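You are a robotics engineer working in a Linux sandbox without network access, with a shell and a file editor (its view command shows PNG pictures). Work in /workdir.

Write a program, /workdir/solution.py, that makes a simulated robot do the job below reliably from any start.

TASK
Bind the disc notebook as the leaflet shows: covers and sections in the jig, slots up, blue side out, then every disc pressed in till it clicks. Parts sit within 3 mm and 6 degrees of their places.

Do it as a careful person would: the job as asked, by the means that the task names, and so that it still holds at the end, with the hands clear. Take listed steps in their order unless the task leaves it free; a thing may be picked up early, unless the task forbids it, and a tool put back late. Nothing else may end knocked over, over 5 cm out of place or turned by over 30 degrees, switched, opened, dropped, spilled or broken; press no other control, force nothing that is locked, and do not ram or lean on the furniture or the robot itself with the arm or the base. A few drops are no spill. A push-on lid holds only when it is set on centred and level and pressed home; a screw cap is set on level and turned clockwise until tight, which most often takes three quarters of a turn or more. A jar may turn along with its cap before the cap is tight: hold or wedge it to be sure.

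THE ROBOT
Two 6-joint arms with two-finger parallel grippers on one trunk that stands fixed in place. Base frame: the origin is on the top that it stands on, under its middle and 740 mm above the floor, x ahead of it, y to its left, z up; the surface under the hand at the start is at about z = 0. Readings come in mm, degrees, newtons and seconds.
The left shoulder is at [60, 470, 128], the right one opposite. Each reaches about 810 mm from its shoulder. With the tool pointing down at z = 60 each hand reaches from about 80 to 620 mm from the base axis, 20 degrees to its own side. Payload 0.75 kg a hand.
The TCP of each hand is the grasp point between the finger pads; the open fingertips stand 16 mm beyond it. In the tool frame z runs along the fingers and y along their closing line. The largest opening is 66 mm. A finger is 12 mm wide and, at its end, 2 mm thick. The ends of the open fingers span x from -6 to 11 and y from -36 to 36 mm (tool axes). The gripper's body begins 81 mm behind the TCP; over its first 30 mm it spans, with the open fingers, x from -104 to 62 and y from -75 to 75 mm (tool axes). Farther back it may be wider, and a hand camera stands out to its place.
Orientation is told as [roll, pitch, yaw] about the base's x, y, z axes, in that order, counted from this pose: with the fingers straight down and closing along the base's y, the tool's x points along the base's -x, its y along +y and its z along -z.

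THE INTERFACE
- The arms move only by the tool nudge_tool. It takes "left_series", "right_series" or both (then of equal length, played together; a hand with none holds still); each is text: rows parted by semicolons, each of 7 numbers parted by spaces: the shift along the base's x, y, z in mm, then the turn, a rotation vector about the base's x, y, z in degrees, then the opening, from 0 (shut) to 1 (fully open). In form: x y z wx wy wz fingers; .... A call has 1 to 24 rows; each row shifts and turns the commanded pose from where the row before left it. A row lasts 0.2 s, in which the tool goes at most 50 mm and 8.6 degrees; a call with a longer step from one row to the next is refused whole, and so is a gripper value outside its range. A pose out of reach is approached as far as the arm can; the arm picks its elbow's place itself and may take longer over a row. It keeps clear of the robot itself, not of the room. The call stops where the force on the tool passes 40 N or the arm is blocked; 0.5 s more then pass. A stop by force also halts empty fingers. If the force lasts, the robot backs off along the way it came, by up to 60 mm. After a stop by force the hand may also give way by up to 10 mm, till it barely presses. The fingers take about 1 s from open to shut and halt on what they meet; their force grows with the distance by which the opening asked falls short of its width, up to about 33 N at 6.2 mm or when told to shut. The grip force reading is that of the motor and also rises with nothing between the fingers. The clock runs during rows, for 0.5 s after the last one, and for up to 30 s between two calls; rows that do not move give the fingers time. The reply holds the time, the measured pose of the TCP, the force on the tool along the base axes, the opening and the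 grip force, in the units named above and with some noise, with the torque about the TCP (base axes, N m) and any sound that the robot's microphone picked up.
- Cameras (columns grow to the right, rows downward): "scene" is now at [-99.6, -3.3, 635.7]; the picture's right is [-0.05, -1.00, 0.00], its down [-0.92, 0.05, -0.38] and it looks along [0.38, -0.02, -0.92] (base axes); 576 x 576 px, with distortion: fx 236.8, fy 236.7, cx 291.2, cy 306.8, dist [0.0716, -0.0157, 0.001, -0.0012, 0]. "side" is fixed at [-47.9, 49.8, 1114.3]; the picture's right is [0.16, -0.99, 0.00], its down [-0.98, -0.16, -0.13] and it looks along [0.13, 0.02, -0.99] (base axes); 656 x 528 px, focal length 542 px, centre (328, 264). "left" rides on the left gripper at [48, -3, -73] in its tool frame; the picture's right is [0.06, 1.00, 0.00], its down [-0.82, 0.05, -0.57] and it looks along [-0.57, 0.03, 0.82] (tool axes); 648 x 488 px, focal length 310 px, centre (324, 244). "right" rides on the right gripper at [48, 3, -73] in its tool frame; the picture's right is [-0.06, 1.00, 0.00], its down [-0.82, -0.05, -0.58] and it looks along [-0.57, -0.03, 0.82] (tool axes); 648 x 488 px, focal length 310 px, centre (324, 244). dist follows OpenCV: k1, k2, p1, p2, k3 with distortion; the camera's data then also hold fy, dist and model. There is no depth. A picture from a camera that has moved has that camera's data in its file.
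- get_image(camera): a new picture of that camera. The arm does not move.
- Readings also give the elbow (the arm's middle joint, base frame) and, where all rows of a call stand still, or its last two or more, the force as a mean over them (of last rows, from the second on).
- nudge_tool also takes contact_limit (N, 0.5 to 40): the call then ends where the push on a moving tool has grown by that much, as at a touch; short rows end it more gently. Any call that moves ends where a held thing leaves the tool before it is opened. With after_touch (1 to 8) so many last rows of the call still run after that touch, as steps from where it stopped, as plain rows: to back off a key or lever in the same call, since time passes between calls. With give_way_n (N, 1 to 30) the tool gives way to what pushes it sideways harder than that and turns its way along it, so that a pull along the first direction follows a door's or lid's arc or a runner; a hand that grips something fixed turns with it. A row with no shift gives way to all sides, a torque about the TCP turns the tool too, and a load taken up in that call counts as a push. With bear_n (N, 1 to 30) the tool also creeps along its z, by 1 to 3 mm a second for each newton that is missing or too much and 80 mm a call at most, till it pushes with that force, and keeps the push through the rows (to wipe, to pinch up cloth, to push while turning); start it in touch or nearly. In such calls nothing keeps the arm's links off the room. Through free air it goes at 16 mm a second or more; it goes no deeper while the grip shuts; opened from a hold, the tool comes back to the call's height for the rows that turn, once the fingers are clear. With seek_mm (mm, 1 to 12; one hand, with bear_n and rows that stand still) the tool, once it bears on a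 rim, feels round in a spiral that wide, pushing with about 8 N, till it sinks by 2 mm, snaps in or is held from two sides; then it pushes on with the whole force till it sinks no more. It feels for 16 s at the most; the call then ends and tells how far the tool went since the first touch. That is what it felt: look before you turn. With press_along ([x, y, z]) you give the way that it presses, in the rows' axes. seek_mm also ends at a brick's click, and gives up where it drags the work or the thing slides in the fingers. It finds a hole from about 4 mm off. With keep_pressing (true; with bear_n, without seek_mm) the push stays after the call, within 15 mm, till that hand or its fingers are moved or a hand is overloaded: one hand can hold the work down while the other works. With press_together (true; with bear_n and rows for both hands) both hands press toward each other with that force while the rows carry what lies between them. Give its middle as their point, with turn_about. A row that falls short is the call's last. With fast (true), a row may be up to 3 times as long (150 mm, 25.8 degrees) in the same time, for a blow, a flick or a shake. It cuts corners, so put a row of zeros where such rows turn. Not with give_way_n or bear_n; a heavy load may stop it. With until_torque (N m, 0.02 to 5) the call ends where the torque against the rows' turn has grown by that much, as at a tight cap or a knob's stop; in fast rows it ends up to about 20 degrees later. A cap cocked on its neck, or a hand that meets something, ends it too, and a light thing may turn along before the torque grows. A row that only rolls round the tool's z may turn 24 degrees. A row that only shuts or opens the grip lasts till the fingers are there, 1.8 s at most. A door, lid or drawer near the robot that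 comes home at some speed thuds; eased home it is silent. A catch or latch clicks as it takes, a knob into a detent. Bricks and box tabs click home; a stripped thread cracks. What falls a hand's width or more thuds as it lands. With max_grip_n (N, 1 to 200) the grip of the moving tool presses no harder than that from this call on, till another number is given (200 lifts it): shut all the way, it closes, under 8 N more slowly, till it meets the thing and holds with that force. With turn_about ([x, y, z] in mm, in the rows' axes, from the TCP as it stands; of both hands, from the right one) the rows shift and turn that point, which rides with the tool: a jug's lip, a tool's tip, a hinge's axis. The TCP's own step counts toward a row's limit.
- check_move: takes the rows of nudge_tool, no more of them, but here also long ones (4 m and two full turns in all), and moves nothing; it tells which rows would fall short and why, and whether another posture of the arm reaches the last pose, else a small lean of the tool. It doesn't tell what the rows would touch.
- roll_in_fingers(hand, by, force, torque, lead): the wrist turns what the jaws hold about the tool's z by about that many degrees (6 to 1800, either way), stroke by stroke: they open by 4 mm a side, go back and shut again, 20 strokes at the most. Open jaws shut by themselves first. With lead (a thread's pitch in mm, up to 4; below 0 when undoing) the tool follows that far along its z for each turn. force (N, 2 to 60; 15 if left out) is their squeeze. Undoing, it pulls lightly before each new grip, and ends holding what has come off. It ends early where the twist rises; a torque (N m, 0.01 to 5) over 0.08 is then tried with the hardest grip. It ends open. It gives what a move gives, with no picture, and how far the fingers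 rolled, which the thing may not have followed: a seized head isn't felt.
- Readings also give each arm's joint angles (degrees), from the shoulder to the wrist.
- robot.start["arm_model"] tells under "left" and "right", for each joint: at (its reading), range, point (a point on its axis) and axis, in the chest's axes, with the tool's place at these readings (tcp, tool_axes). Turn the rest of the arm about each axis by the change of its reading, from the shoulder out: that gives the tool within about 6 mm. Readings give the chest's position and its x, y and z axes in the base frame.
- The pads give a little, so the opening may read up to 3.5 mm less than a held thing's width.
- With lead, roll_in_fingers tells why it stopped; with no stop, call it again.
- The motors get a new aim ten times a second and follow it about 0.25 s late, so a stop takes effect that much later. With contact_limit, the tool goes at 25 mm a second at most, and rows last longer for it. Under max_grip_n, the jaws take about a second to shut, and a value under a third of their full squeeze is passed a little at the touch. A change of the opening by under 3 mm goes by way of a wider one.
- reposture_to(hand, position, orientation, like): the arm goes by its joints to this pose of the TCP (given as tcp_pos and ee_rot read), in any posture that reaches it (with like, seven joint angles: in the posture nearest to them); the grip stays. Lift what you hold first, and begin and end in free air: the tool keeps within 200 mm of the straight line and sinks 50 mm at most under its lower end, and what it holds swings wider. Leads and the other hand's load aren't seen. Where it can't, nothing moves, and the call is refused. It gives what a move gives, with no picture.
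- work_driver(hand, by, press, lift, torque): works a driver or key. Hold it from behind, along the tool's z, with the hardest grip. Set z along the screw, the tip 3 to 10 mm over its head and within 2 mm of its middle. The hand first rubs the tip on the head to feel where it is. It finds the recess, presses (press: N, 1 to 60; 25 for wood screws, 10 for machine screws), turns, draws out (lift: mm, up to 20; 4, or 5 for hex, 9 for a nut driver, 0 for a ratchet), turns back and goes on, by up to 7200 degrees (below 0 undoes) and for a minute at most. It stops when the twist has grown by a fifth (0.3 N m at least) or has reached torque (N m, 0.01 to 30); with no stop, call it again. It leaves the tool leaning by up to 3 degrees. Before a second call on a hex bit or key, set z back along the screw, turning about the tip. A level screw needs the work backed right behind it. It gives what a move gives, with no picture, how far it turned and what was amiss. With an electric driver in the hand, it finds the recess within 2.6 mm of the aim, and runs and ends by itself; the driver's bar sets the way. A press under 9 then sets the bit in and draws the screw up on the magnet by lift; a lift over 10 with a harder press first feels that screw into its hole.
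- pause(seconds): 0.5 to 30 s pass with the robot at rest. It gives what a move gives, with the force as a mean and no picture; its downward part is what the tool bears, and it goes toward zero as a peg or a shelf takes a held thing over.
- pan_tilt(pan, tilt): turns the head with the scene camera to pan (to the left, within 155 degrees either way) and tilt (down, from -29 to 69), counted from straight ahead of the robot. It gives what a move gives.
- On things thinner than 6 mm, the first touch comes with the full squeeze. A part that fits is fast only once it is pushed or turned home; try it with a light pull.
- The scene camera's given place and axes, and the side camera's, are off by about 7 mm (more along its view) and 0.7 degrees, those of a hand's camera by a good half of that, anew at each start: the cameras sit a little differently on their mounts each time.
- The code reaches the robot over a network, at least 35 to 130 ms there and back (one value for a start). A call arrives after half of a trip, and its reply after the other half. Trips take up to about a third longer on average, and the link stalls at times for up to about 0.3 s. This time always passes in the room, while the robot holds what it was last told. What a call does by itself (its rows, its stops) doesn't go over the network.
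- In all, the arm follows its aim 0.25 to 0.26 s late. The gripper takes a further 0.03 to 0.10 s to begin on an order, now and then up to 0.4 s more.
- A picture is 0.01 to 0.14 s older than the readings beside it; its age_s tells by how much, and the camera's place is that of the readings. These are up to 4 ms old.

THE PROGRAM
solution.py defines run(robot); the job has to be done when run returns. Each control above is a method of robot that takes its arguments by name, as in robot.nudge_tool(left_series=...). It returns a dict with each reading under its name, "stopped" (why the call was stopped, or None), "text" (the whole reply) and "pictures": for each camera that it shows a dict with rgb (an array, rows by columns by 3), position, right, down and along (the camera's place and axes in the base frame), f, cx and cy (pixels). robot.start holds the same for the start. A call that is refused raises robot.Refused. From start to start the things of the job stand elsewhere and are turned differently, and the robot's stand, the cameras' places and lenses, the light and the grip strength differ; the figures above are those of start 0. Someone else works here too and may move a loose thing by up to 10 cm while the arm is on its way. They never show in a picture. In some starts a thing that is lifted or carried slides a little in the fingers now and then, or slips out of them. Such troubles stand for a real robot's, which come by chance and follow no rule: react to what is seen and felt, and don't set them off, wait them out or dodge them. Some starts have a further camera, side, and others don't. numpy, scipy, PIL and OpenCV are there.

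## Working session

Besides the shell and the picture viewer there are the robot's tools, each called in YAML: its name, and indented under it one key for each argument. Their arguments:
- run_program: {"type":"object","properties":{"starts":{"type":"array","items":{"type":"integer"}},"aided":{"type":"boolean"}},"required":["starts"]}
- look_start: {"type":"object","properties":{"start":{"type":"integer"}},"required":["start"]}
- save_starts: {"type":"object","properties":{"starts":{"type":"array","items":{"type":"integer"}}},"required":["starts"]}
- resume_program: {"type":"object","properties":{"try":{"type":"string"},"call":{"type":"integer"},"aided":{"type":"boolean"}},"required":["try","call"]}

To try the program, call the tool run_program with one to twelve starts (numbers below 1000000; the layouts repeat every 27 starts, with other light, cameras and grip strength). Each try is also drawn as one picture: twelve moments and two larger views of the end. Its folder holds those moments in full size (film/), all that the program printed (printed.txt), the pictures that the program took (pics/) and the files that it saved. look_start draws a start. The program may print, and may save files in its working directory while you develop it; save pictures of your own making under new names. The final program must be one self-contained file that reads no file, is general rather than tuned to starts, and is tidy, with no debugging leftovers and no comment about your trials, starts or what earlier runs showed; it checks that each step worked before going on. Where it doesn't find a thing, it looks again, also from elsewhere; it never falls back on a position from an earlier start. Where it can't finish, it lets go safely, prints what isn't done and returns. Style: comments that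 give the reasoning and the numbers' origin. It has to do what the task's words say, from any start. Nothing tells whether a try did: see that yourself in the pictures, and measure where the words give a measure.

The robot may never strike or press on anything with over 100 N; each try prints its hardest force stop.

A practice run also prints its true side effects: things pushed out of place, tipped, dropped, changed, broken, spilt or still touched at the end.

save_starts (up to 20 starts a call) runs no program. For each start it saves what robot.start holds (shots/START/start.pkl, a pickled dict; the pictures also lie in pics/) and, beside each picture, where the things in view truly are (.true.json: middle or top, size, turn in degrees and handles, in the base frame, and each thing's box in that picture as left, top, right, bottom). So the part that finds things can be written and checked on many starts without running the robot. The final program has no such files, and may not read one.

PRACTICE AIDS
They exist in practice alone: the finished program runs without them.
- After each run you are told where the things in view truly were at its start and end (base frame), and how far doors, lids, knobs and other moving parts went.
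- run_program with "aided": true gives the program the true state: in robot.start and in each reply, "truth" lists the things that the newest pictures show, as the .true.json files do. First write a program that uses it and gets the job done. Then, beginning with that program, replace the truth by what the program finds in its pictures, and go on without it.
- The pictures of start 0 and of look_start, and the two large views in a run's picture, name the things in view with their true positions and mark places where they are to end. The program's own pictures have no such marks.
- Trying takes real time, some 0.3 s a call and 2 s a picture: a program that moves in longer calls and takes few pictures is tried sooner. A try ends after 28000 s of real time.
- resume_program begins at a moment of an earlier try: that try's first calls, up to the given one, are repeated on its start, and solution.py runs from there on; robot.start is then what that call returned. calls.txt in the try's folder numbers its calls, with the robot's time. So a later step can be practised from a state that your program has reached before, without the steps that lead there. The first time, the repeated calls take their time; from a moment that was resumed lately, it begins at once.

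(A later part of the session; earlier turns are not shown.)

```bash
cd /workdir; cat src/b_things.py src/c_scene.py
```

```text
# -------------------------------------------------------------------- things
# Sizes are measured on the parts themselves. The jig's frame lies on the table under its middle:
# x along the slot, y across it, z up.

PLATE = (125.0, 45.0, 10.0)         # half length, half width and top of the jig's base plate
SLOT = (89.8, 12.6, 53.0)           # half length, half width and top of the slot's straight part
MOUTH = (94.7, 17.5, 65.5)          # the same where the lead-ins end, at the jig's top
WALL = (101.6, 24.5)                # half length and half width over the walls
SCREWS = np.array([(a * 114.2, b * 31.9, 11.6) for a in (1, -1) for b in (1, -1)])
SCREW_RADIUS = 4.0
FLOOR = 12.0                        # the slot's floor

SHEET_HALF, SHEET_HEIGHT = 89.0, 100.0
NOTCHES = 25.0 * np.arange(-3, 4)   # the seven slots along a sheet's top edge
# The leaflet's steps 2 to 6, from the back of the notebook to its front, with their thickness.
SHEETS = {'black': 2.0, 'yellow': 6.0, 'white': 6.0, 'pink': 6.0, 'blue': 2.0}
TOP = FLOOR + SHEET_HEIGHT          # the sheets' top edges, in the jig and in the rack alike
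RACK_PITCH = 45.0                   # the spacing of the rack's bays
RACK_PLATE = (69.5, 114.5, 11.0)    # half length, half width and top of the rack's base plate
FIN = (59.6, 7.75, 41.5)            # half length, width and top of the fins, which stand 1 mm off their sheet

DISC_RADIUS, DISC_THICKNESS = 18.0, 5.0
DISC_HEIGHT, SEAT = 32.0, TOP + 7   # a disc's middle in the stand, and at the bottom of a notch
# The stand's pockets: a row of four and a row of three, with the discs' axes along the rows.
POCKETS = np.array([(x, -35.0, DISC_HEIGHT) for x in (-60, -20, 20, 60)]
                   + [(x, 35.0, DISC_HEIGHT) for x in (-40, 0, 40)])
STAND = (84.7, 62.0, 12.0)          # half length, half width and top of the stand's plate
FRAME = ((8.0, 20.0), (3.2, 15.8))  # half width and half length of a pocket's frame, outside and inside
FRAME_TOP = 21.0


def jig_shape():
    (px, py, pz), (sx, sy, sz), (mx, my, top), (wx, wy) = PLATE, SLOT, MOUTH, WALL
    edges, solids = [], [box((-px, px), (-py, py), (0, pz))]
    for a in (1, -1):
        solids.append(solid([(a * x, y, z) for y in (wy, -wy)
                             for x, z in ((sx, pz), (wx, pz), (wx, top), (mx, top), (sx, sz))]))
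        solids.append(solid([(x, a * y, z) for x in (sx, -sx)
                             for y, z in ((sy, pz), (wy, pz), (wy, top), (my, top), (sy, sz))]))
        edges += [[(a * x, -y, z), (a * x, y, z)]
                  for x, y, z in (PLATE, (wx, wy, top), (mx, wy, top), (wx, wy, pz), (sx, wy, sz))]
        edges += [[(-x, a * y, z), (x, a * y, z)] for x, y, z in (PLATE, (sx, wy, top), (sx, my, top), (wx, wy, pz))]
        for b in (1, -1):
            corners = [(wx, wy, pz), (wx, wy, top), (mx, wy, top), (sx, wy, sz), (sx, wy, top), (sx, my, top),
                       SLOT, (sx, sy, sz - 20)]
            edges += path(np.array(corners) * (a, b, 1))
    for screw in SCREWS:
        edges += path(screw + ring(SCREW_RADIUS, 8))
    return Shape(edges, solids)


def finger_shape():
    """The outline of the open fingers, in the tool frame: tip, far edge and near edge."""
    edges = []
    for s in (-1, 1):
        edges += [[(7.75, s * 33, TIP), (-2.3, s * 33, TIP)], [(-2.3, s * 33, TIP), (-9.5, s * 33, TIP - 45)],
                  [(7.75, s * 34, TIP), (13.5, s * 39.3, TIP - 22)]]
    return Shape(edges, spacing=1.0)


def sheet_parts(colour, middle=0.0, top=0.0):
    """A sheet's edges and solids, with the middle of its slotted edge at y = middle and z = top."""
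    faces, bottom = (middle - SHEETS[colour] / 2, middle + SHEETS[colour] / 2), top - SHEET_HEIGHT
    edges, stops = [], np.r_[-SHEET_HALF, NOTCHES, SHEET_HALF]
    for y in faces:
        edges += [[(a + 1, y, top), (b - 1, y, top)] for a, b in zip(stops, stops[1:])]
        edges += path([(-SHEET_HALF, y, top - 3), (-SHEET_HALF, y, bottom), (SHEET_HALF, y, bottom),
                       (SHEET_HALF, y, top - 3)])
    return edges, [box((-SHEET_HALF, SHEET_HALF), faces, (bottom, top))]


def block_parts(blocks):
    """The top outlines and the solids of boxes, each given by its spans along x, y and z."""
    edges = [edge for xs, ys, zs in blocks for edge in path(lattice(xs, ys, zs[1:])[[0, 1, 3, 2, 0]].tolist())]
    return edges, [box(*block) for block in blocks]


def rack_shape(bays, colours):
    """The rack (bays: each colour's bay number) with the sheets of the given colours in it."""
    (px, py, pz), (fx, width, fz) = RACK_PLATE, FIN
    blocks = [((-px, px), (-py, py), (0, pz))]
    for colour, side in itertools.product(bays, (1, -1)):
        inner = RACK_PITCH * bays[colour] + side * (SHEETS[colour] / 2 + 1)
        blocks.append(((-fx, fx), (inner, inner + side * width), (pz, fz)))
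    edges, solids = block_parts(blocks)
    for colour in colours:
        sheet_edges, sheet_solids = sheet_parts(colour, RACK_PITCH * bays[colour], TOP)
        solids += sheet_solids
        if SHEETS[colour] > 3:      # the thin covers lean by 2 degrees, to either side
            edges += sheet_edges
    return Shape(edges, solids, spacing=5.0)


def disc_solid(T):
    """A disc about the x axis of a pose."""
    circle, half = np.roll(ring(DISC_RADIUS, 16), 1, axis=1), (DISC_THICKNESS / 2, 0, 0)
    return solid(carry(T, np.r_[circle + half, circle - half]))


def stand_shape(pockets):
    """The stand, with discs in the given pockets."""
    px, py, pz = STAND
    frames = [((x - a, x + a), (y - b, y + b), (pz, FRAME_TOP)) for x, y, _ in POCKETS for a, b in FRAME]
    edges, solids = block_parts([((-px, px), (-py, py), (0, pz))] + frames)
    return Shape(edges, solids + [disc_solid(pose(middle)) for middle in POCKETS[pockets]])


JIG = jig_shape()
DISC_CROWN = lattice([0], (-8, -4, 0, 4, 8), (11, 14))           # points within a disc, clear of the stand
SHEET = {colour: Shape(*sheet_parts(colour), spacing=3.0) for colour in SHEETS}
TABS = lattice(np.r_[-84, NOTCHES[1:] - 12.5, 84], [0], [0])      # a sheet's top edge between its notches
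FINGERS = finger_shape()
# A finger's extent along the tool's x, and outward from its pad, at its tip and at its root.
FINGER_SECTIONS = [((-2.3, 7.75), (0, 1.5), TIP), ((-25, 29), (0, 21), TIP - 80)]
GRIPPER_BODY = box((-104, 75), (-75, 75), (-220, -70))


# ------------------------------------------------------------ finding things

def colour_maps(view):
    """For each colour of the job, how well each pixel has it, from 0 to 1.

    Hue and saturation are taken after scaling the channels so that the table's wood, the commonest
    warm colour around the robot's foot, has its usual tint; that removes the camera's colour cast.
    """
    rgb = cv2.GaussianBlur(view.rgb.astype(np.float32), (0, 0), 0.6) + 1
    pixels = view.project(lattice(np.arange(0, 400, 8), np.arange(-400, 401, 8), [0]))
    some = at_pixels(rgb, pixels[view.shows(pixels)])
    green, blue = some[:, 1] / some[:, 0], some[:, 2] / some[:, 0]
    woody = (green > 0.62) & (green < 0.95) & (blue > 0.35) & (blue < green - 0.12) & (some[:, 0] > 60)
    wood = np.median(some[woody], 0) if woody.sum() > 50 else np.array([160.0, 128, 88])
    rgb *= (np.array([1.0, 0.80, 0.55]) / wood).astype(np.float32)
    hue, saturation, value = cv2.split(cv2.cvtColor(rgb, cv2.COLOR_RGB2HSV))

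    def rising(x, low, high):
        return np.clip((x - low) / (high - low), 0, 1)

    def near(middle, width):
        return rising(np.abs((hue - middle + 180) % 360 - 180), width + 6, width)

    lit = rising(value, 0.15, 0.3)
    return {
        'red': near(5, 11) * rising(saturation, 0.32, 0.5) * lit,
        'pink': near(335, 18) * rising(saturation, 0.15, 0.3) * lit,
        'yellow': near(54, 9) * rising(saturation, 0.38, 0.5) * lit,
        'blue': near(218, 22) * rising(saturation, 0.18, 0.35) * lit,
        'white': rising(saturation, 0.22, 0.14) * rising(value, 0.75, 1.0),
        'black': rising(value + 0.5 * saturation, 0.8, 0.55),
        'wood': near(33, 9) * rising(saturation, 0.25, 0.35) * rising(saturation, 0.8, 0.7) * rising(value, 0.2, 0.4),
        'steel': rising(saturation, 0.3, 0.18) * rising(value, 0.3, 0.45),
        'dark': rising(value, 0.6, 0.15),
    }


def spread_out(grid, points):
    """Model points at each (x, y, yaw) of the grid: an array of grid by points by 3."""
    c, s = np.cos(np.radians(grid[:, 2:])), np.sin(np.radians(grid[:, 2:]))
    x, y, z = np.asarray(points, float).T
    return np.stack([grid[:, :1] + c * x - s * y, grid[:, 1:2] + s * x + c * y, np.tile(z, (len(grid), 1))], -1)


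def search(score, xs, ys, yaws, keep=1):
    """The best distinct (x, y, yaw) on a grid, each refined, as (score, place) from the best down."""
    grid = np.stack(np.meshgrid(xs, ys, yaws, indexing='ij'), -1).reshape(-1, 3).astype(float)
    scores = np.concatenate([score(grid[k:k + 4000]) for k in range(0, len(grid), 4000)])
    steps = np.array([axis[1] - axis[0] if len(axis) > 1 else 0 for axis in (xs, ys, yaws)], float)
    nearby = lattice(*[(0, -1, 1, -2, 2)] * 3) * steps
    found = []
    for _ in range(keep):
        place = grid[np.argmax(scores)]
        scores[np.linalg.norm(grid[:, :2] - place[:2], axis=1) < 15] = -np.inf
        for size in (0.5, 0.25, 0.1):
            trial = place + nearby * size
            results = score(trial)
            place = trial[np.argmax(results)]
        found.append((float(results.max()), place))
    return sorted(found, key=lambda item: -item[0])


def around(T, shift, angle):
    """Axes for a search within `shift` mm and `angle` degrees of a pose."""
    steps = np.arange(-shift, shift + 1, 4 if shift < 50 else 6)
    return T[0, 3] + steps, T[1, 3] + steps, yaw_of(T) + np.arange(-angle, angle + 1, 2 if shift < 50 else 4)


def colour_score(view, groups):
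    """Score function from (map, model points, weight) groups: the weighted means of the maps there."""
    def score(grid):
        total = 0
        for image, points, weight in groups:
            pixels = view.project(spread_out(grid, points))
            shown = view.shows(pixels, 0)
            # Points out of sight count as nothing only once most of them are.
            total = total + weight * (at_pixels(image, pixels) * shown).sum(1) / np.maximum(shown.sum(1), 0.6 * len(points))
        return total
    return score


def edge_evidence(view, shape, T):
    """Mean contrast across the shape's edges, each point capped so that no single edge decides."""
    seen, pixels, normals = shape.outline(view, T)
    if len(seen) < 0.25 * len(shape.points):
        return 0.0
    return float(np.mean(np.minimum(find_edges(view, pixels, normals, 1)[1], 0.8)))


def jig_score(view, maps, rise=0.0):
    """Score function for the jig: a dark slot within a wooden rim, and four bright screws."""
    along, up = np.linspace(-80, 80, 9), (0, 0, rise)
    dark = cv2.GaussianBlur(maps['dark'], (0, 0), 1.0)
    rim = np.r_[lattice(along, (-21, 21), [MOUTH[2]]), lattice((-99, 99), (-15, 0, 15), [MOUTH[2]])] + up
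    plate = lattice((-115, 115), (-20, 0, 20), [PLATE[2]]) + up
    size = view.focal[0] / view.T[2, 3]     # pixels per mm, roughly
    spots = cv2.GaussianBlur(maps['steel'], (0, 0), 3 * size) - cv2.GaussianBlur(maps['steel'], (0, 0), 8 * size)
    return colour_score(view, [(dark, lattice(along, [0], [45]) + up, 1.5), (dark, rim, -1.5),
                               (maps['wood'], rim, 0.7), (maps['wood'], plate, 0.3), (spots, SCREWS + up, 3.0)])


def jig_candidates(view):
    """Poses of the jig in a wide view, likeliest first."""
    score = jig_score(view, colour_maps(view))
    found = []
    for fit, (x, y, yaw) in search(score, np.arange(50, 420, 7), np.arange(-250, 251, 10), np.arange(0, 180, 6), 6):
        # The slot's dark part shifts with the light, so the edges get several starts across it.
        for across in (-8, 0, 8):
            T = upright(x, y, 0, yaw) @ pose((0, across, 0))
            T = track([view], JIG, T, (30, 30, 4, 0.5, 0.5, 10), (4, 3, 2, 1.5)).T
            found.append((edge_evidence(view, JIG, T) + 0.2 * fit, T))
    distinct = []
    for _, T in sorted(found, key=lambda item: -item[0]):
        if all(np.linalg.norm(T[:2, 3] - other[:2, 3]) > 40 for other in distinct):
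            distinct.append(T)
    return distinct


def find_stand(views, pockets, near=None):
    """The disc stand, by the red discs in the given pockets. Returns its pose and how red these are (0 to 1).

    The pockets repeat every 40 mm, so red counts against a pose wherever that has no disc: in the
    gaps, in the empty pockets and beyond the rows' ends.
    """
    reds = [cv2.GaussianBlur(cv2.dilate(colour_maps(view)['red'], np.ones((2, 2))), (0, 0),
                             2.5 * view.focal[0] / view.T[2, 3]) for view in views]      # by about 2.5 mm
    spots = np.array([(0, 0, 14), (0, -10, 10), (0, 10, 10), (0, 0, 4)])
    vacant = np.r_[np.delete(POCKETS, pockets, 0), POCKETS[[0, 4]] - (40, 0, 0), POCKETS[[3, 6]] + (40, 0, 0)]
    on = (POCKETS[pockets][:, None] + spots).reshape(-1, 3)
    off = np.r_[(vacant[:, None] + spots[1:3]).reshape(-1, 3),
                (POCKETS[:, None] + [(-20, 0, 8), (20, 0, 8)]).reshape(-1, 3)]

    def tally(grid, points):
        """For each place of the grid, the sum of red over the points in sight, and their number."""
        red = count = 0
        for view, image in zip(views, reds):
            pixels = view.project(spread_out(grid, points))
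            shown = view.shows(pixels, 0)
            red, count = red + (at_pixels(image, pixels) * shown).sum(1), count + shown.sum(1)
        return red, count

    def score(grid):
        # In the whole table, only places near something red are worth the full test.
        worth = tally(grid, on[:1])[0] > (0.15 if near is None else -1)
        result, (red, count) = np.full(len(grid), -1e3), tally(grid[worth], on)
        result[worth] = red - 0.3 * count - 1.2 * tally(grid[worth], off)[0]
        return result

    axes = (np.arange(-40, 420, 8), np.arange(-440, 441, 8), np.arange(0, 360, 6)) if near is None else around(*near)
    _, place = search(score, *axes, keep=3)[0]
    red, count = tally(place[None], on)
    return upright(place[0], place[1], 0, place[2]), float(red[0] / max(count[0], len(spots)))


def find_rack(view, colours, bays=None, near=None):
    """The rack, by the coloured top edges of the sheets in it.

    Its frame has x along the sheets and y across the bays. Without `bays` (colour: bay number, -2
    to 2) every order of the colours is tried. Returns its pose, the bays and the score (0 to 1).
    """
    maps = colour_maps(view)
    # Black and white are common in the room as well, so they say less.
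    weights = np.array([0.4 if colour in ('black', 'white') else 1.0 for colour in colours])
    stack = np.dstack([cv2.GaussianBlur(maps[colour], (0, 0), 0.8) for colour in colours]) * weights / weights.sum()
    along = np.linspace(-80, 80, 6)
    on = lattice(along, [0], (TOP - 2, TOP - 12))
    off = np.r_[lattice(along, [0], [TOP + 12]), lattice((-98, 98), [0], (TOP - 2, TOP - 12))]
    points = np.concatenate([np.r_[on, off] + (0, RACK_PITCH * bay, 0) for bay in range(-2, 3)])
    signs = np.r_[np.full(len(on), 1 / len(on)), np.full(len(off), -0.8 / len(off))]
    orders = np.array([[bays[colour] + 2 for colour in colours]] if bays
                      else list(itertools.permutations(range(5), len(colours))))

    def by_order(grid):
        pixels = view.project(spread_out(grid, points))
        values = at_pixels(stack, pixels) * view.shows(pixels, 0)[..., None]
        fits = np.einsum('gbpc,p->gbc', values.reshape(len(grid), 5, len(signs), -1), signs)
        return fits[:, orders, np.arange(len(colours))].sum(-1)

    if near is None:
        axes = np.arange(0, 400, 8), np.arange(-400, 401, 12), np.arange(0, 360 if bays else 180, 5)
        coloured = stack[..., weights == 1].sum(-1)
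        coloured = cv2.dilate(coloured, np.ones((7, 7))) > 0.5 / weights.sum()
        middles = lattice([0], RACK_PITCH * np.arange(-2, 3), [TOP - 5])

        def score(grid):
            # Only places with a strong colour in some bay are worth the full test.
            worth = at_pixels(coloured, view.project(spread_out(grid, middles))).sum(1) >= min(2, len(colours))
            result = np.full(len(grid), -1.0)
            result[worth] = by_order(grid[worth]).max(1) if worth.any() else 0
            return result
    else:
        axes = around(*near)

        def score(grid):
            return by_order(grid).max(1)
    fit, place = search(score, *axes, keep=4)[0]
    order = orders[np.argmax(by_order(place[None])[0])] - 2
    return upright(place[0], place[1], 0, place[2]), dict(zip(colours, order.tolist())), fit


def colour_at(views, colour, points, hidden_by=()):
    """How well the model points that the views show have a colour, from 0 to 1."""
    values = [[]]
    for view in views:
        pixels = view.project(points)
        seen = view.shows(pixels) & ~blocked(points, view.T[:3, 3], hidden_by)
        values.append(at_pixels(colour_maps(view)[colour], pixels[seen]))
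    values = np.concatenate(values)
    return float(values.mean()) if len(values) else 0.0


def find_pack(view, jig, front, last, discs=()):
    """The middle of the white section's top edge, as x and y in the jig's frame, and a score.

    Across the slot it lies between a step to pink and a step to yellow; along it, the notches are
    dark lines. Only steps count, since the discs tint and shade the sheets. `last` is where it
    was, and `discs` are the poses of the discs that hide parts of it.
    """
    red, green, blue = cv2.split(2 * np.log(view.soft + 2))
    pink, yellow, light = np.clip(red - green, -0.2, 0.6), np.clip(green - blue, -0.2, 0.8), view.soft.max(2)
    lines = np.clip((cv2.GaussianBlur(light, (0, 0), 5) - cv2.GaussianBlur(light, (0, 0), 1.2)) / 2, -1, 1)
    solids = [disc_solid(T) for T in discs]

    def in_sight(xs):
        points = carry(jig, lattice(xs, [last[1]], [TOP])[:, None] + lattice((-2, 2), (-5, 0, 5), [0])).reshape(-1, 3)
        seen = view.shows(view.project(points)) & ~blocked(points, view.T[:3, 3], solids)
        return xs[seen.reshape(len(xs), -1).all(1)]

    def mean(image, xs, ys, shifts):
        if len(xs) == 0:
            return np.zeros(len(shifts))
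        return between_pixels(image, view.project(carry(jig, lattice(xs, ys, [TOP]) + shifts[:, None]))).mean(1)

    tabs, notches = in_sight((TABS[:, :1] + np.arange(-4, 5, 2)).ravel()), in_sight(NOTCHES)
    ys, step = lattice([last[0]], np.arange(-12, 12.01, 0.1), [0]), np.array([0.5, 1.2, 2.0])
    across = sum(mean(image, tabs, side * (3 + step), ys) - mean(image, tabs, side * (3 - step), ys)
                 for image, side in ((pink, front), (yellow, -front)))
    xs = lattice(np.arange(-4, 4.01, 0.1), [ys[np.argmax(across), 1]], [-1])
    along = mean(lines, notches, np.arange(-7, 8, 2), xs) - 0.01 * (xs[:, 0] - last[0]) ** 2
    return xs[np.argmax(along), :2], float(across.max())


def held_disc(view, tool, last):
    """The middle of the disc between the pads in the tool frame, or None. `last` is where it was.

    The hand's camera lies in the disc's plane, so it sees a red bar whose two ends are tangents.
    """
    eye = carry(inverse(tool), view.T[:3, 3]) * (1, 0, 1)
    pads = np.array([PAD_X, 0, TIP - 2]) - eye
    angles = np.arctan2(pads[0], pads[2]) + np.radians(np.arange(-25, 25.01, 0.05))
    rays = np.column_stack([np.sin(angles), 0 * angles, np.cos(angles)])
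    # A strip of the picture along the bar, 12 rows and 5 columns to the millimetre.
    across = np.arange(-3, 3.01, 0.2)
    points = eye + np.linalg.norm(pads) * rays[:, None] + lattice([0], across, [0])
    strip = between_pixels(view.soft, view.project(carry(tool, points)))
    # The disc's lit end has 0.6 by this measure and its shaded end 0.3; pink has up to 0.25 and wood 0.1.
    redness = np.log(strip[..., 0] + 1) - np.log(strip[..., 1:].max(2) + 1)
    redness = np.maximum(redness - np.interp(np.arange(len(rays)), (400, 600), (0.1, 0.25))[:, None], 0)
    # The rim mirrors what is behind it, and that has edges of its own. So each end is matched by its
    # whole outline: flat over 2 mm and then chamfered, with the redder side inward.
    slope = np.minimum(np.linalg.norm(np.roll(strip, 3, 0) - np.roll(strip, -3, 0), axis=2), 2.0)
    fall = np.clip(np.roll(redness, 4, 0) - np.roll(redness, -4, 0), -0.3, 0.3)
    columns = np.arange(4, len(across) - 4)
    chamfer = np.round(12 * np.maximum(np.abs(across[columns]) - 1, 0)).astype(int)
    centres = lattice(PAD_X + np.arange(-14, 14, 0.2), [0], np.arange(TIP - 14, TIP + 16, 0.2))
    sight = centres - eye
    middle, half = np.arctan2(sight[:, 0], sight[:, 2]), np.arcsin(DISC_RADIUS / np.linalg.norm(sight, axis=1))
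    # The red between the ends counts, and what is not red counts against; a long slide is unlikely.
    red = np.cumsum(np.clip((redness[:, np.abs(across) < 1.5].mean(1) - 0.08) / 0.08, -1, 1))
    score = -0.4 * np.log(1 + ((centres - last) ** 2).sum(1) / 4)
    filled = 0
    for way in (-1, 1):
        rows = np.clip(np.arange(len(rays))[:, None] - way * chamfer, 0, len(rays) - 1)
        match = np.max([(slope + 8 * way * fall)[rows, columns + shift].mean(1) for shift in range(-4, 5)], 0)
        score += np.interp(middle + way * half, angles, match)
        filled += way * np.interp(middle + way * half, angles, red)
    best = np.argmax(score + filled / 100)
    return centres[best] if filled[best] > 100 else None
```

```bash
cd /workdir; cat src/d_calib.py src/e_job.py src/z_run.py; ls runs | wc -l; ls runs | cut -c1-3 | sort | uniq -c
```

```text
# --------------------------------------------------------------- calibration

def fit_mount(pictures, mount):
    """The hand camera's pose in the tool frame, from the outline of the open fingers.

    The fingers are dark and stand still in the picture, so the brightest value of each pixel over
    several pictures shows them on a clean, light ground.
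    """
    view = View({**pictures[0], 'rgb': np.max([p['rgb'] for p in pictures], 0)}, mount)
    light = cv2.GaussianBlur(np.minimum(view.soft.max(2), 11), (0, 0), 1.5)
    _, pixels, normals = FINGERS.outline(view, np.eye(4))
    # Each normal is turned to point away from its own finger's axis.
    axis = view.project(FINGERS.points * [0, 1, 1] + [PAD_X, 0, -3])
    outward = normals * np.sign(((pixels - axis) * normals).sum(1, keepdims=True))
    shifts = lattice(*[np.arange(-15, 15.1, 1.5)] * 3)
    pixels = view.project(FINGERS.points + shifts[:, None])
    contrast = (at_pixels(light, pixels + 4 * outward) - at_pixels(light, pixels - 4 * outward)).mean(1)
    T = pose(shifts[np.argmax(contrast)])
    fit = track([view], FINGERS, T, (6, 6, 6, 0.3, 0.3, 0.3), (5, 3, 2, 2))
    note('mount', fit.share)
    return inverse(fit.T) @ mount


def best_track(views, shape, starts, spread, kicks, enough, others=(), tries=60, prior=None):
    """Track from several first guesses, then from kicks off the best one until the share is `enough`.

    Parallel edges a few millimetres apart trap a single fit; a kick of that size frees it. With a
    `prior`, a fit far from that pose has to be clearly better to count.
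    """
    def attempt(T):
        return track(views, shape, T, spread, (8, 6, 4, 3, 2, 2), others, prior)

    def merit(fit):
        drift = 0 if prior is None else np.linalg.norm(gap(np.eye(4), inverse(prior) @ fit.T) / spread)
        return fit.share - 0.02 * drift

    best = max(map(attempt, starts), key=merit)
    for kick in np.random.default_rng(0).normal(size=(tries, 6)):
        if best.share >= enough:
            break
        best = max(best, attempt(best.T @ twist(kick * kicks)), key=merit)
    return best


def lock_on_jig(view, guess):
    """The jig's pose in a near view whose camera may be off by centimetres and degrees."""
    maps, steps = colour_maps(view), np.arange(-48, 49, 4)
    starts = [upright(x, y, rise, yaw) for rise in (-16, 0, 16)
              for _, (x, y, yaw) in search(jig_score(view, maps, rise), guess[0, 3] + steps, guess[1, 3] + steps,
                                           yaw_of(guess) + np.arange(-10, 11, 2), 2)]
    fit = best_track([view], JIG, starts, (20, 20, 20, 5, 5, 5), (6, 5, 8, 2.5, 2.5, 0.7), 0.8, tries=120)
    return track([view], JIG, fit.T, (20, 20, 20, 5, 5, 5), (3, 2, 2))


def adjust(arms, sightings, jig):
    """Fit the arms' joint zeros, their cameras' aim and the jig's place to sightings of the jig.

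    A sighting is (side, joint readings, the jig's pose in the camera, its covariance). The jig
    stands level on the table. Returns its pose and each sighting's misfit, in standard deviations.
    """
    tips = pose((0, 0, TIP))
    # Beside the picture's own doubt, the arm's flex differs a little from pose to pose.
    flex = np.diag([0.4, 0.4, 0.4, 0.15, 0.15, 0.15]) ** 2
    whiteners = [np.linalg.cholesky(np.linalg.inv(4 * s[3] + flex)).T for s in sightings]
    # Joint zeros may be off by degrees; the camera is tied to the fingertips by their outline.
    doubt = np.r_[np.full(6, 2.0), np.full(3, 0.3), np.full(3, 0.5)]

    def unpack(x):
        own = dict(zip(arms, x[3:].reshape(-1, 12)))
        mounts = {side: tips @ twist(own[side][6:]) @ inverse(tips) @ arms[side].fitted_mount for side in arms}
        return upright(x[0], x[1], 0, x[2]), own, mounts

    def misfits(x):
        T, own, mounts = unpack(x)
        return np.array([W @ gap(np.eye(4), inverse(T) @ arms[side].chain(q + own[side][:6])[0] @ mounts[side] @ seen)
                         for W, (side, q, seen, _) in zip(whiteners, sightings)])

    first = np.r_[jig[:2, 3], yaw_of(jig), np.concatenate([np.r_[a.zeros, np.zeros(6)] for a in arms.values()])]
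    x = least_squares(lambda x: np.r_[misfits(x).ravel(), (x[3:].reshape(-1, 12) / doubt).ravel(),
                                      (x[:3] - first[:3]) / (15, 15, 2)], first, loss='soft_l1', f_scale=2).x
    jig, own, mounts = unpack(x)
    for side, arm in arms.items():
        arm.zeros, arm.mount = own[side][:6], mounts[side]
    return jig, np.sqrt(np.mean(misfits(x) ** 2, 1))


# ------------------------------------------------------------------- the job

TRAVEL = 235.0      # TCP height for long moves: over the sheets, and the hand's body over the leaflet (265 mm)
CARRY = TOP + 22    # a carried sheet's lower edge
GRIP_DEPTH = 25.0   # how far the fingertips reach down a sheet: well past its notches, 11 mm deep
DISC_OPENING = 31   # clears a disc that leans 11 mm aside in its pocket, and the neighbours, 40 mm off
ROOMY = 168.0       # from this far off the base's axis the hand fits over a disc with little or no tilt
# The lean keeps the wrist within reach when a sheet is held high over the jig.
SHEET_GRIP = tips_at((0, 0, -GRIP_DEPTH), (-1, 0), 18)


def disc_grip(lean=0.0):
    """The fingertips go 2 mm past a disc's middle, and so stay 5 mm above the sheets."""
    return tips_at((0, 0, -2), (0, 1), lean)


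class Bench:
    """The two arms and what is known of the things on the table.

    The jig's frame is turned so that its x points to the rack's end of it, and the rack's x points
    the same way.
    """

    def __init__(self, robot):
        self.link = Link(robot)
        self.arms = {side: Arm(self.link, side) for side in ('left', 'right')}
        self.sightings = []
        self.jig = self.rack = self.stand = self.bays = self.sheet_side = self.disc_side = None
        self.front = None                       # the side of the jig (+1 or -1 along y) that blue will face
        self.watch = np.eye(4)                  # corrects the watching hand's camera to the jig
        self.stacked = []
        self.pockets = list(range(len(POCKETS)))
        self.bound = []
        self.slid = np.zeros(3)                 # how far the hand has slid the stand
        self.pack = np.zeros(2)                 # the white section's top edge in the jig's frame, as last seen
        self.source = None                      # the tool's pose where the held part was taken, and the lift that frees it
        self.last_pocket = None

    @property
    def sheet_arm(self):
        return self.arms[self.sheet_side]

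    @property
    def disc_arm(self):
        return self.arms[self.disc_side]

    @property
    def outward(self):
        """The jig's side (+1 or -1 along y) that is away from the robot."""
        return np.sign(self.jig[0, 1])

    def at_jig(self, position, ahead, lean=0.0):
        """A tool pose given in the jig's frame."""
        return self.jig @ tool_pose(position, ahead, lean)

    def rise(self, arm):
        """Straight up, until the hand and what it holds are above the sheets."""
        arm.move(raised(arm.planned(), max(TRAVEL - 12 - arm.planned()[2, 3], 0)), step=20)

    def park(self, arm):
        """Up, then out to the arm's own side, where it hides nothing from the head."""
        if arm.planned()[2, 3] < TRAVEL - 20:
            self.rise(arm)
        arm.move(tool_pose((260, 440 if arm.side == 'left' else -440, TRAVEL + 30), (1, 0)), step=45)

    def head_views(self):
        """The head's view straight ahead and, for as long as the caller goes on, to the sides."""
        for pan, tilt in ((0, 68), (30, 68), (-30, 68), (0, 55), (60, 68), (-60, 68)):
            if np.abs(np.subtract(self.link.now['head pan, tilt'], (pan, tilt))).max() > 2:
                self.link.call('pan_tilt', pan=pan, tilt=tilt)
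            yield View(self.link.picture('scene'))

    def survey(self):
        """Find the jig, the rack and the stand, and share out the work between the arms."""
        for arm in self.arms.values():
            arm.anchor()
            self.park(arm)
        best = [(0.0,)] * 3     # for each of them, its best match as a share of a sure one, and what was found
        for view in self.head_views():
            jig = jig_candidates(view)[0]
            rack, bays, coloured = find_rack(view, list(SHEETS))
            stand, red = find_stand([view], self.pockets)
            found = (edge_evidence(view, JIG, jig) / 0.5, jig), (coloured / 0.55, rack, bays), (red / 0.8, stand)
            best = [max(pair, key=lambda item: item[0]) for pair in zip(best, found)]
            note('survey', [item[0] for item in found], bays)
            if min(item[0] for item in best) > 1:
                break
        if min(item[0] for item in best) < 0.6:
            raise Unfinished('the jig, the sheets and the discs were not all found')
        (_, jig), (_, self.rack, self.bays), (_, self.stand) = best
        self.jig = upright(*jig[:2, 3], 0, yaw_of(jig))
        self.sheet_side, self.disc_side = ('left', 'right')[::1 if self.rack[1, 3] > self.stand[1, 3] else -1]
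        if carry(inverse(self.jig), self.rack[:3, 3])[0] < 0:
            self.jig = self.jig @ upright(0, 0, 0, 180)
        if self.rack[:3, 0] @ self.jig[:3, 0] < 0:
            self.rack = self.rack @ upright(0, 0, 0, 180)
            self.bays = {colour: -bay for colour, bay in self.bays.items()}

    def sight_jig(self, arm, goal):
        """Look at the jig from a pose, and keep the sighting if its edges fit."""
        arm.move(goal)
        view = arm.look()
        fit = lock_on_jig(view, self.jig)
        note('sight', fit.share)
        if fit.share > 0.68:
            self.sightings.append((arm.side, arm.joints(), inverse(view.T) @ fit.T, fit.covariance))

    def calibrate(self, arm, end, first_picture):
        """Look at the jig from several poses over the arm's own end of it (+1 or -1 along x)."""
        pictures = [first_picture, self.link.picture(arm.side)]
        arm.move(self.at_jig((end * 150, 0, TRAVEL + 15), (-end, 0)), step=45)
        pictures.append(self.link.picture(arm.side))
        arm.move(self.at_jig((end * 90, 0, 220), (-end, 0)))
        pictures.append(self.link.picture(arm.side))
        arm.mount = arm.fitted_mount = fit_mount(pictures, arm.mount)
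        outward = self.outward
        # Place along and across the jig, height, swing to the side and lean: like the poses of the work.
        looks = [self.at_jig((end * along, outward * across, z), (-end, outward * sideways), lean)
                 for along, across, z, sideways, lean in
                 ((90, 0, 220, 0, 0), (110, 30, 190, -0.25, 10), (70, 0, 175, 0.25, -8), (140, 15, 190, 0, 24),
                  (60, 20, 185, -0.1, 0), (85, 0, 175, 0.1, 5))]
        if arm is self.disc_arm:
            looks += [self.at_jig((end * along, outward * across, z), (0, outward))
                      for along, across, z in ((40, 0, 200), (-40, 10, 180), (0, 25, 170))]
        for rise in (0, 12, 24):
            for goal in looks:
                self.sight_jig(arm, raised(goal, rise))
            while self.sightings:
                self.jig, misfit = adjust(self.arms, self.sightings, self.jig)
                note('jig', self.jig[:2, 3], yaw_of(self.jig), misfit, arm.zeros, gap(arm.fitted_mount, arm.mount))
                if misfit.max() < 2.5:
                    break
                del self.sightings[np.argmax(misfit)]
            if sum(side == arm.side for side, *_ in self.sightings) >= len(looks) - 1:
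                arm.move(self.at_jig((end * 200, outward * 15, 230), (-end, 0)))
                return
        raise Unfinished(f'the {arm.side} hand did not get a clear sight of the jig')


def run(robot):
    bench = Bench(robot)
    try:
        bench.bind()
    except (Unfinished, robot.Refused) as trouble:
        print(f'Not done: {trouble}. Sheets not in the jig: {", ".join(bench.in_rack()) or "none"}; '
              f'discs not pressed in: {len(NOTCHES) - len(bench.bound)}.')
    else:
        print('The notebook is bound: five sheets in order, blue side out, and seven discs clicked in.')
    finally:
        bench.withdraw()
108
      1 003
      1 004
      1 005
      1 006
      1 007
      1 008
      1 009
      1 010
      1 011
      1 012
      1 013
      1 014
      1 015
      1 016
      1 017
      1 018
      4 019
     12 020
     12 021
     12 022
     12 023
      1 024
     12 025
     12 026
      1 027
      1 028
     12 029
      1 030
```

```bash
cd /workdir; cat src/g_discs.py
```

```text
    # ----------------------------------------------------------------- discs

    def pocket(self, number):
        """A disc's pose in the stand, turned so that its y points away from the robot."""
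        T = self.stand @ pose(POCKETS[number])
        return T if T[0, 1] > 0 else T @ upright(0, 0, 0, 180)

    def stand_is_at(self, T):
        """Take over a new pose of the stand. After a slide, small shifts count toward it; a jump is someone else's."""
        shift, self.stand = gap(self.stand, T)[:3], T
        if self.slid.any() and np.linalg.norm(shift) < 15:
            self.slid += shift

    def sight_disc(self, number):
        """Look at a pocket from both sides and fit the stand's pose. Returns whether that shows its disc."""
        arm, views, pivot = self.disc_arm, [], pose(POCKETS[number])
        arm.opening = FULL_OPENING
        for side in (25, -25):
            arm.move(self.pocket(number) @ tool_pose((side, 22, 100), (0, 1)))
            views.append(arm.look())
        for shift, angles in ((12, [0]), (40, range(-24, 25, 8))):
            # The red finds the stand, though a single disc says nothing of its turn; the edges then fix it.
            start, red = find_stand(views, self.pockets, (self.stand, shift, 12 if len(self.pockets) > 1 else 0))
            starts = [start @ pivot @ upright(0, 0, 0, angle) @ inverse(pivot) for angle in angles]
            fit = best_track(views, stand_shape(self.pockets), starts, (5, 5, 1, 0.3, 0.3, 3), (3, 3, 0, 0, 0, 2), 0.7,
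                             tries=10)
            note('stand', shift, fit.T[:3, 3], yaw_of(fit.T), red, fit.share)
            if red > 0.88 and fit.share > 0.55:
                break
        match = colour_at(views, 'red', carry(raised(fit.T @ pivot, -12), DISC_CROWN))      # low, as it may lean
        note('disc', number, match)
        if red < 0.6 or fit.share < 0.4:
            return False
        self.stand_is_at(upright(*fit.T[:2, 3], 0, yaw_of(fit.T)))
        return match > 0.3

    def seek_stand(self):
        """Find the stand again, from the head, after someone has moved it."""
        self.park(self.disc_arm)
        for view in self.head_views():
            stand, fit = find_stand([view], self.pockets, (self.stand, 120, 42 if len(self.pockets) > 1 else 0))
            note('seek stand', stand[:2, 3], yaw_of(stand), fit)
            if fit > 0.6:
                self.stand_is_at(stand)
                break
        self.disc_arm.move(tool_pose((*self.stand[:2, 3], TRAVEL), (1, 0)), step=45)

    def room(self, places):
        """How far things stand from the axis of the disc arm's base."""
        return np.linalg.norm(places[..., :2] - self.disc_arm.points[0, :2], axis=-1)

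    def grip_for(self, disc):
        """The most upright grip on a disc in the stand that keeps the hand off the arm's base, or None.

        Leaning about the disc's axis is free; sideways, its pocket lets it tip by about 20 degrees.
        """
        arm = self.disc_arm
        away = unit((disc[:3, 3] - arm.points[0]) * (1, 1, 0))
        along, across, _ = away @ disc[:3, :3]
        pivot = pose((0, 0, FRAME_TOP - 2 - DISC_HEIGHT))
        for angle in (0, 7, 12, 16, 20):
            grip = disc @ pivot @ pose(R=turn((0, angle * np.sign(along), 0))) @ inverse(pivot)
            grip = grip @ disc_grip(np.clip(-3 * angle * across, -30, 30))
            if arm.clears(shifted(grip, 4 * (-away - (0, 0, 1)))):
                note('grip angle', angle, self.room(disc[:3, 3]))
                return grip
        return None

    def hover_over_disc(self, number):
        """Bring the open fingers just above a disc in the stand. Returns the pose in which to grip it."""
        arm = self.disc_arm
        for _ in range(5):
            if not self.sight_disc(number):
                self.seek_stand()
                continue
            # The grip lines up with the pocket, since a disc held askew in it would lift the stand.
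            grip = self.grip_for(self.pocket(number))
            if grip is None:
                raise Unfinished("a disc stands too near the arm's base")
            arm.opening = DISC_OPENING + 12 * abs(grip[2, 1])       # a little more for a tipped hand
            arm.move(raised(grip, 55))
            arm.settle(raised(grip, 28), 1.0)
            # One last look, in case the stand has been moved meanwhile.
            fit = track([arm.look()], stand_shape(self.pockets), self.stand, (1.5, 1.5, 2, 0.5, 0.5, 0.7))
            note('last look', gap(self.stand, fit.T), fit.share)
            if fit.share > 0.58:
                return grip
            arm.move(raised(grip, 80))
        raise Unfinished('a disc was not found')

    def slide_needed(self, number):
        """The shift of the stand that gives the hand room at all the other discs, short of the jig."""
        discs = carry(self.stand, POCKETS[[other for other in self.pockets if other != number]])
        if len(discs) == 0:         # back to 12 mm short of where it stood, which may be against the base
            return 12 * unit(self.slid) - self.slid if np.linalg.norm(self.slid) > 25 else np.zeros(3)
        if self.room(discs).min() > ROOMY - 10:
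            return np.zeros(3)
        shifts = lattice(np.arange(-30, 91, 3), np.arange(-90, 91, 3), [0])
        rim = carry(self.stand, np.r_[lattice(np.linspace(-1, 1, 15), (-1, 1), [0]),
                                      lattice((-1, 1), np.linspace(-1, 1, 11), [0])] * STAND)
        off_jig = (np.abs(carry(inverse(self.jig), rim + shifts[:, None])[..., :2]) - PLATE[:2]).max(2).min(1)
        lack = np.maximum(ROOMY - self.room(discs + shifts[:, None]).min(1), 0)
        return shifts[np.argmin(np.linalg.norm(shifts, axis=1) + 2.5 * lack + 10 * np.maximum(8 - off_jig, 0))]

    def grip_disc(self, number):
        """Close the fingers on a disc in the stand. Returns the pose of that grip."""
        arm = self.disc_arm
        for _ in range(3):
            grip = self.hover_over_disc(number)
            if arm.lower(grip, step=8) and arm.take(DISC_THICKNESS):
                note('taken', gap(grip, arm.pose()), arm.held_width)
                self.source = grip, 45
                return grip
            note('missed', arm.reading('opening'))
            arm.grip(DISC_OPENING)
            arm.move(raised(grip, 80))
        raise Unfinished('a disc could not be gripped')

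    def take_disc(self):
        """Lift a disc out of the stand; while still in its pocket, it is a handle to slide the stand by."""
        arm = self.disc_arm
        # From the far end, which leaves room to tip the hand; the farthest stays to slide the stand back.
        order = sorted(self.pockets, key=lambda number: -self.room(self.pocket(number)[:3, 3]))
        number = self.last_pocket = order[min(1, len(order) - 1)]
        grip = self.grip_disc(number)
        for _ in range(2):
            slide = self.slide_needed(number)
            if np.linalg.norm(slide) < 5:
                break
            self.stand, self.slid = shifted(self.stand, slide), self.slid + slide
            arm.push(shifted(grip, slide), step=5)
            note('slid', slide, self.slid, gap(arm.planned(), arm.pose()), arm.reading('contact_force'))
            # Dragging turns the stand and wedges the disc in its pocket, so the disc is gripped afresh.
            arm.grip(DISC_OPENING)
            arm.move(raised(arm.planned(), 60), step=12)
            grip = self.grip_disc(number)
        self.pockets.remove(number)
        out = grip @ pose((0, 0, -14))
        arm.move(out, step=4)
        arm.move(raised(out, 20), raised(out, SEAT + 34 - DISC_HEIGHT), step=20)

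    def seat(self, notch):
        """A disc's pose at the bottom of a notch, with its y pointing away from the robot."""
        return self.jig @ upright(self.pack[0] + notch, self.pack[1], SEAT, 0 if self.outward > 0 else 180)

    def press_disc(self, notch):
        """Carry the held disc along the pack to a notch and press it in until it clicks."""
        arm = self.disc_arm
        # The far notches are in reach only with the wrist drawn back toward the robot.
        grip = disc_grip(next((lean for lean in range(0, 25, 4)
                               if arm.reaches(raised(self.seat(notch), 24) @ disc_grip(lean))), 25))
        # High enough for a disc that has slid down in the fingers to clear the pack.
        arm.move(raised(self.seat(-140), 48) @ grip, raised(self.seat(notch), 36) @ grip, step=25)
        clicks = self.link.clicks
        # A notch takes a disc from about 2 mm off, so further tries go round in steps of that size.
        for offset in ((0, 0), (0, 0), (2, 0), (-2, 0), (0, 2.5), (0, -2.5), (3.5, 0), (-3.5, 0)):
            view, tool = arm.look(), arm.pose()
            centre = held_disc(view, tool, inverse(grip)[:3, 3])
            if centre is not None:
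                grip = pose(-grip[:3, :3] @ centre, grip[:3, :3])
            discs = [self.seat(other) for other in self.bound] + [tool @ inverse(grip)]
            pack, fit = find_pack(view, self.jig, self.front, self.pack, discs)
            note('held', centre, 'pack', pack, fit)
            if fit > 0.3:
                self.pack = pack
            goal = self.seat(notch) @ pose((*offset, 0)) @ grip
            arm.settle(raised(goal, 18), 0.5)
            note('over', (inverse(self.jig)[:3, :3] @ gap(goal, arm.pose())[:3]))
            for depth in (7, 16):       # about 5 and 14 N
                arm.push(raised(goal, -depth), step=3)
                note('press', inverse(self.jig)[:3, :3] @ gap(goal, arm.pose())[:3], arm.reading('contact_force'))
                if self.link.clicks > clicks:
                    self.bound.append(notch)
                    arm.push(raised(goal, -2), step=5)
                    arm.grip(16)
                    arm.move(raised(arm.planned(), 30), step=8)
                    arm.move(self.at_jig((-140, 0, SEAT + 50), (0, self.outward)), step=35)
                    return
                if gap(goal, arm.pose())[2] > 6:
                    break               # it stands beside the notch, and more force would only shift it in the fingers
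            arm.move(raised(goal, 28), step=6)
        raise Unfinished('a disc did not click in')

    def place_disc(self, notch):
        """Bring a disc from the stand into a notch, starting afresh if the hand is stopped or loses it."""
        arm = self.disc_arm
        for _ in range(4):
            try:
                if not arm.held_width:
                    self.take_disc()
                self.press_disc(notch)
            except Blocked:
                note('blocked')
                self.rise(arm)
            except Slipped:
                note('slipped')
                self.rise(arm)
                if notch not in self.bound and self.last_pocket not in self.pockets:
                    self.pockets.append(self.last_pocket)       # it may have dropped back in
                    if not self.sight_disc(self.last_pocket):
                        self.pockets.pop()
            if notch in self.bound or not (self.pockets or arm.held_width):
                return
        raise Unfinished('a disc could not be brought into its notch')

    def bind_discs(self):
        # From the rack's end, as on the leaflet; no disc then has to pass over another.
        self.disc_arm.move(raised(self.disc_arm.planned(), 70))
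        for notch in NOTCHES[::-1]:
            if self.pockets and notch not in self.bound:
                self.place_disc(notch)
                checkpoint(self, f'disc {len(self.bound)}')

    def check_discs(self):
        """Look from two sides that every disc that clicked is still in its notch."""
        views = []
        self.disc_arm.opening = FULL_OPENING
        for along in (-40, 40):
            self.disc_arm.move(self.at_jig((along, 0, 200), (0, self.outward)))
            views.append(self.disc_arm.look())
        note('check', np.array([colour_at(views, 'red', carry(self.seat(notch), DISC_CROWN)) for notch in NOTCHES]))
        self.bound = [notch for notch in self.bound if colour_at(views, 'red', carry(self.seat(notch), DISC_CROWN)) > 0.4]
        if len(self.bound) < len(NOTCHES):
            raise Unfinished('a disc is missing')

    # ------------------------------------------------------------- the whole

    def bind(self):
        start = self.link.now['pictures']
        self.survey()
        self.calibrate(self.sheet_arm, 1, start[self.sheet_side])
        self.calibrate(self.disc_arm, -1, start[self.disc_side])
        checkpoint(self, 'calibrated')
        self.read_rack()
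        self.take_post()
        checkpoint(self, 'posted')
        self.stack_sheets()
        self.bind_discs()
        self.check_discs()

    def put_back(self, arm):
        """Set the held part down where it was taken."""
        grip, lift = self.source
        self.rise(arm)
        arm.move(raised(grip, arm.planned()[2, 3] - grip[2, 3]), step=25)
        arm.settle(raised(grip, lift), 1.0)
        arm.lower(grip)

    def withdraw(self):
        """Leave both hands empty and clear of the work."""
        for arm in self.arms.values():
            if arm.held_width:
                with contextlib.suppress(Unfinished, self.link.robot.Refused):
                    self.put_back(arm)
            with contextlib.suppress(Unfinished, self.link.robot.Refused):
                if arm.opening == 0:
                    arm.grip(arm.reading('opening') + 10)
                self.park(arm)
```

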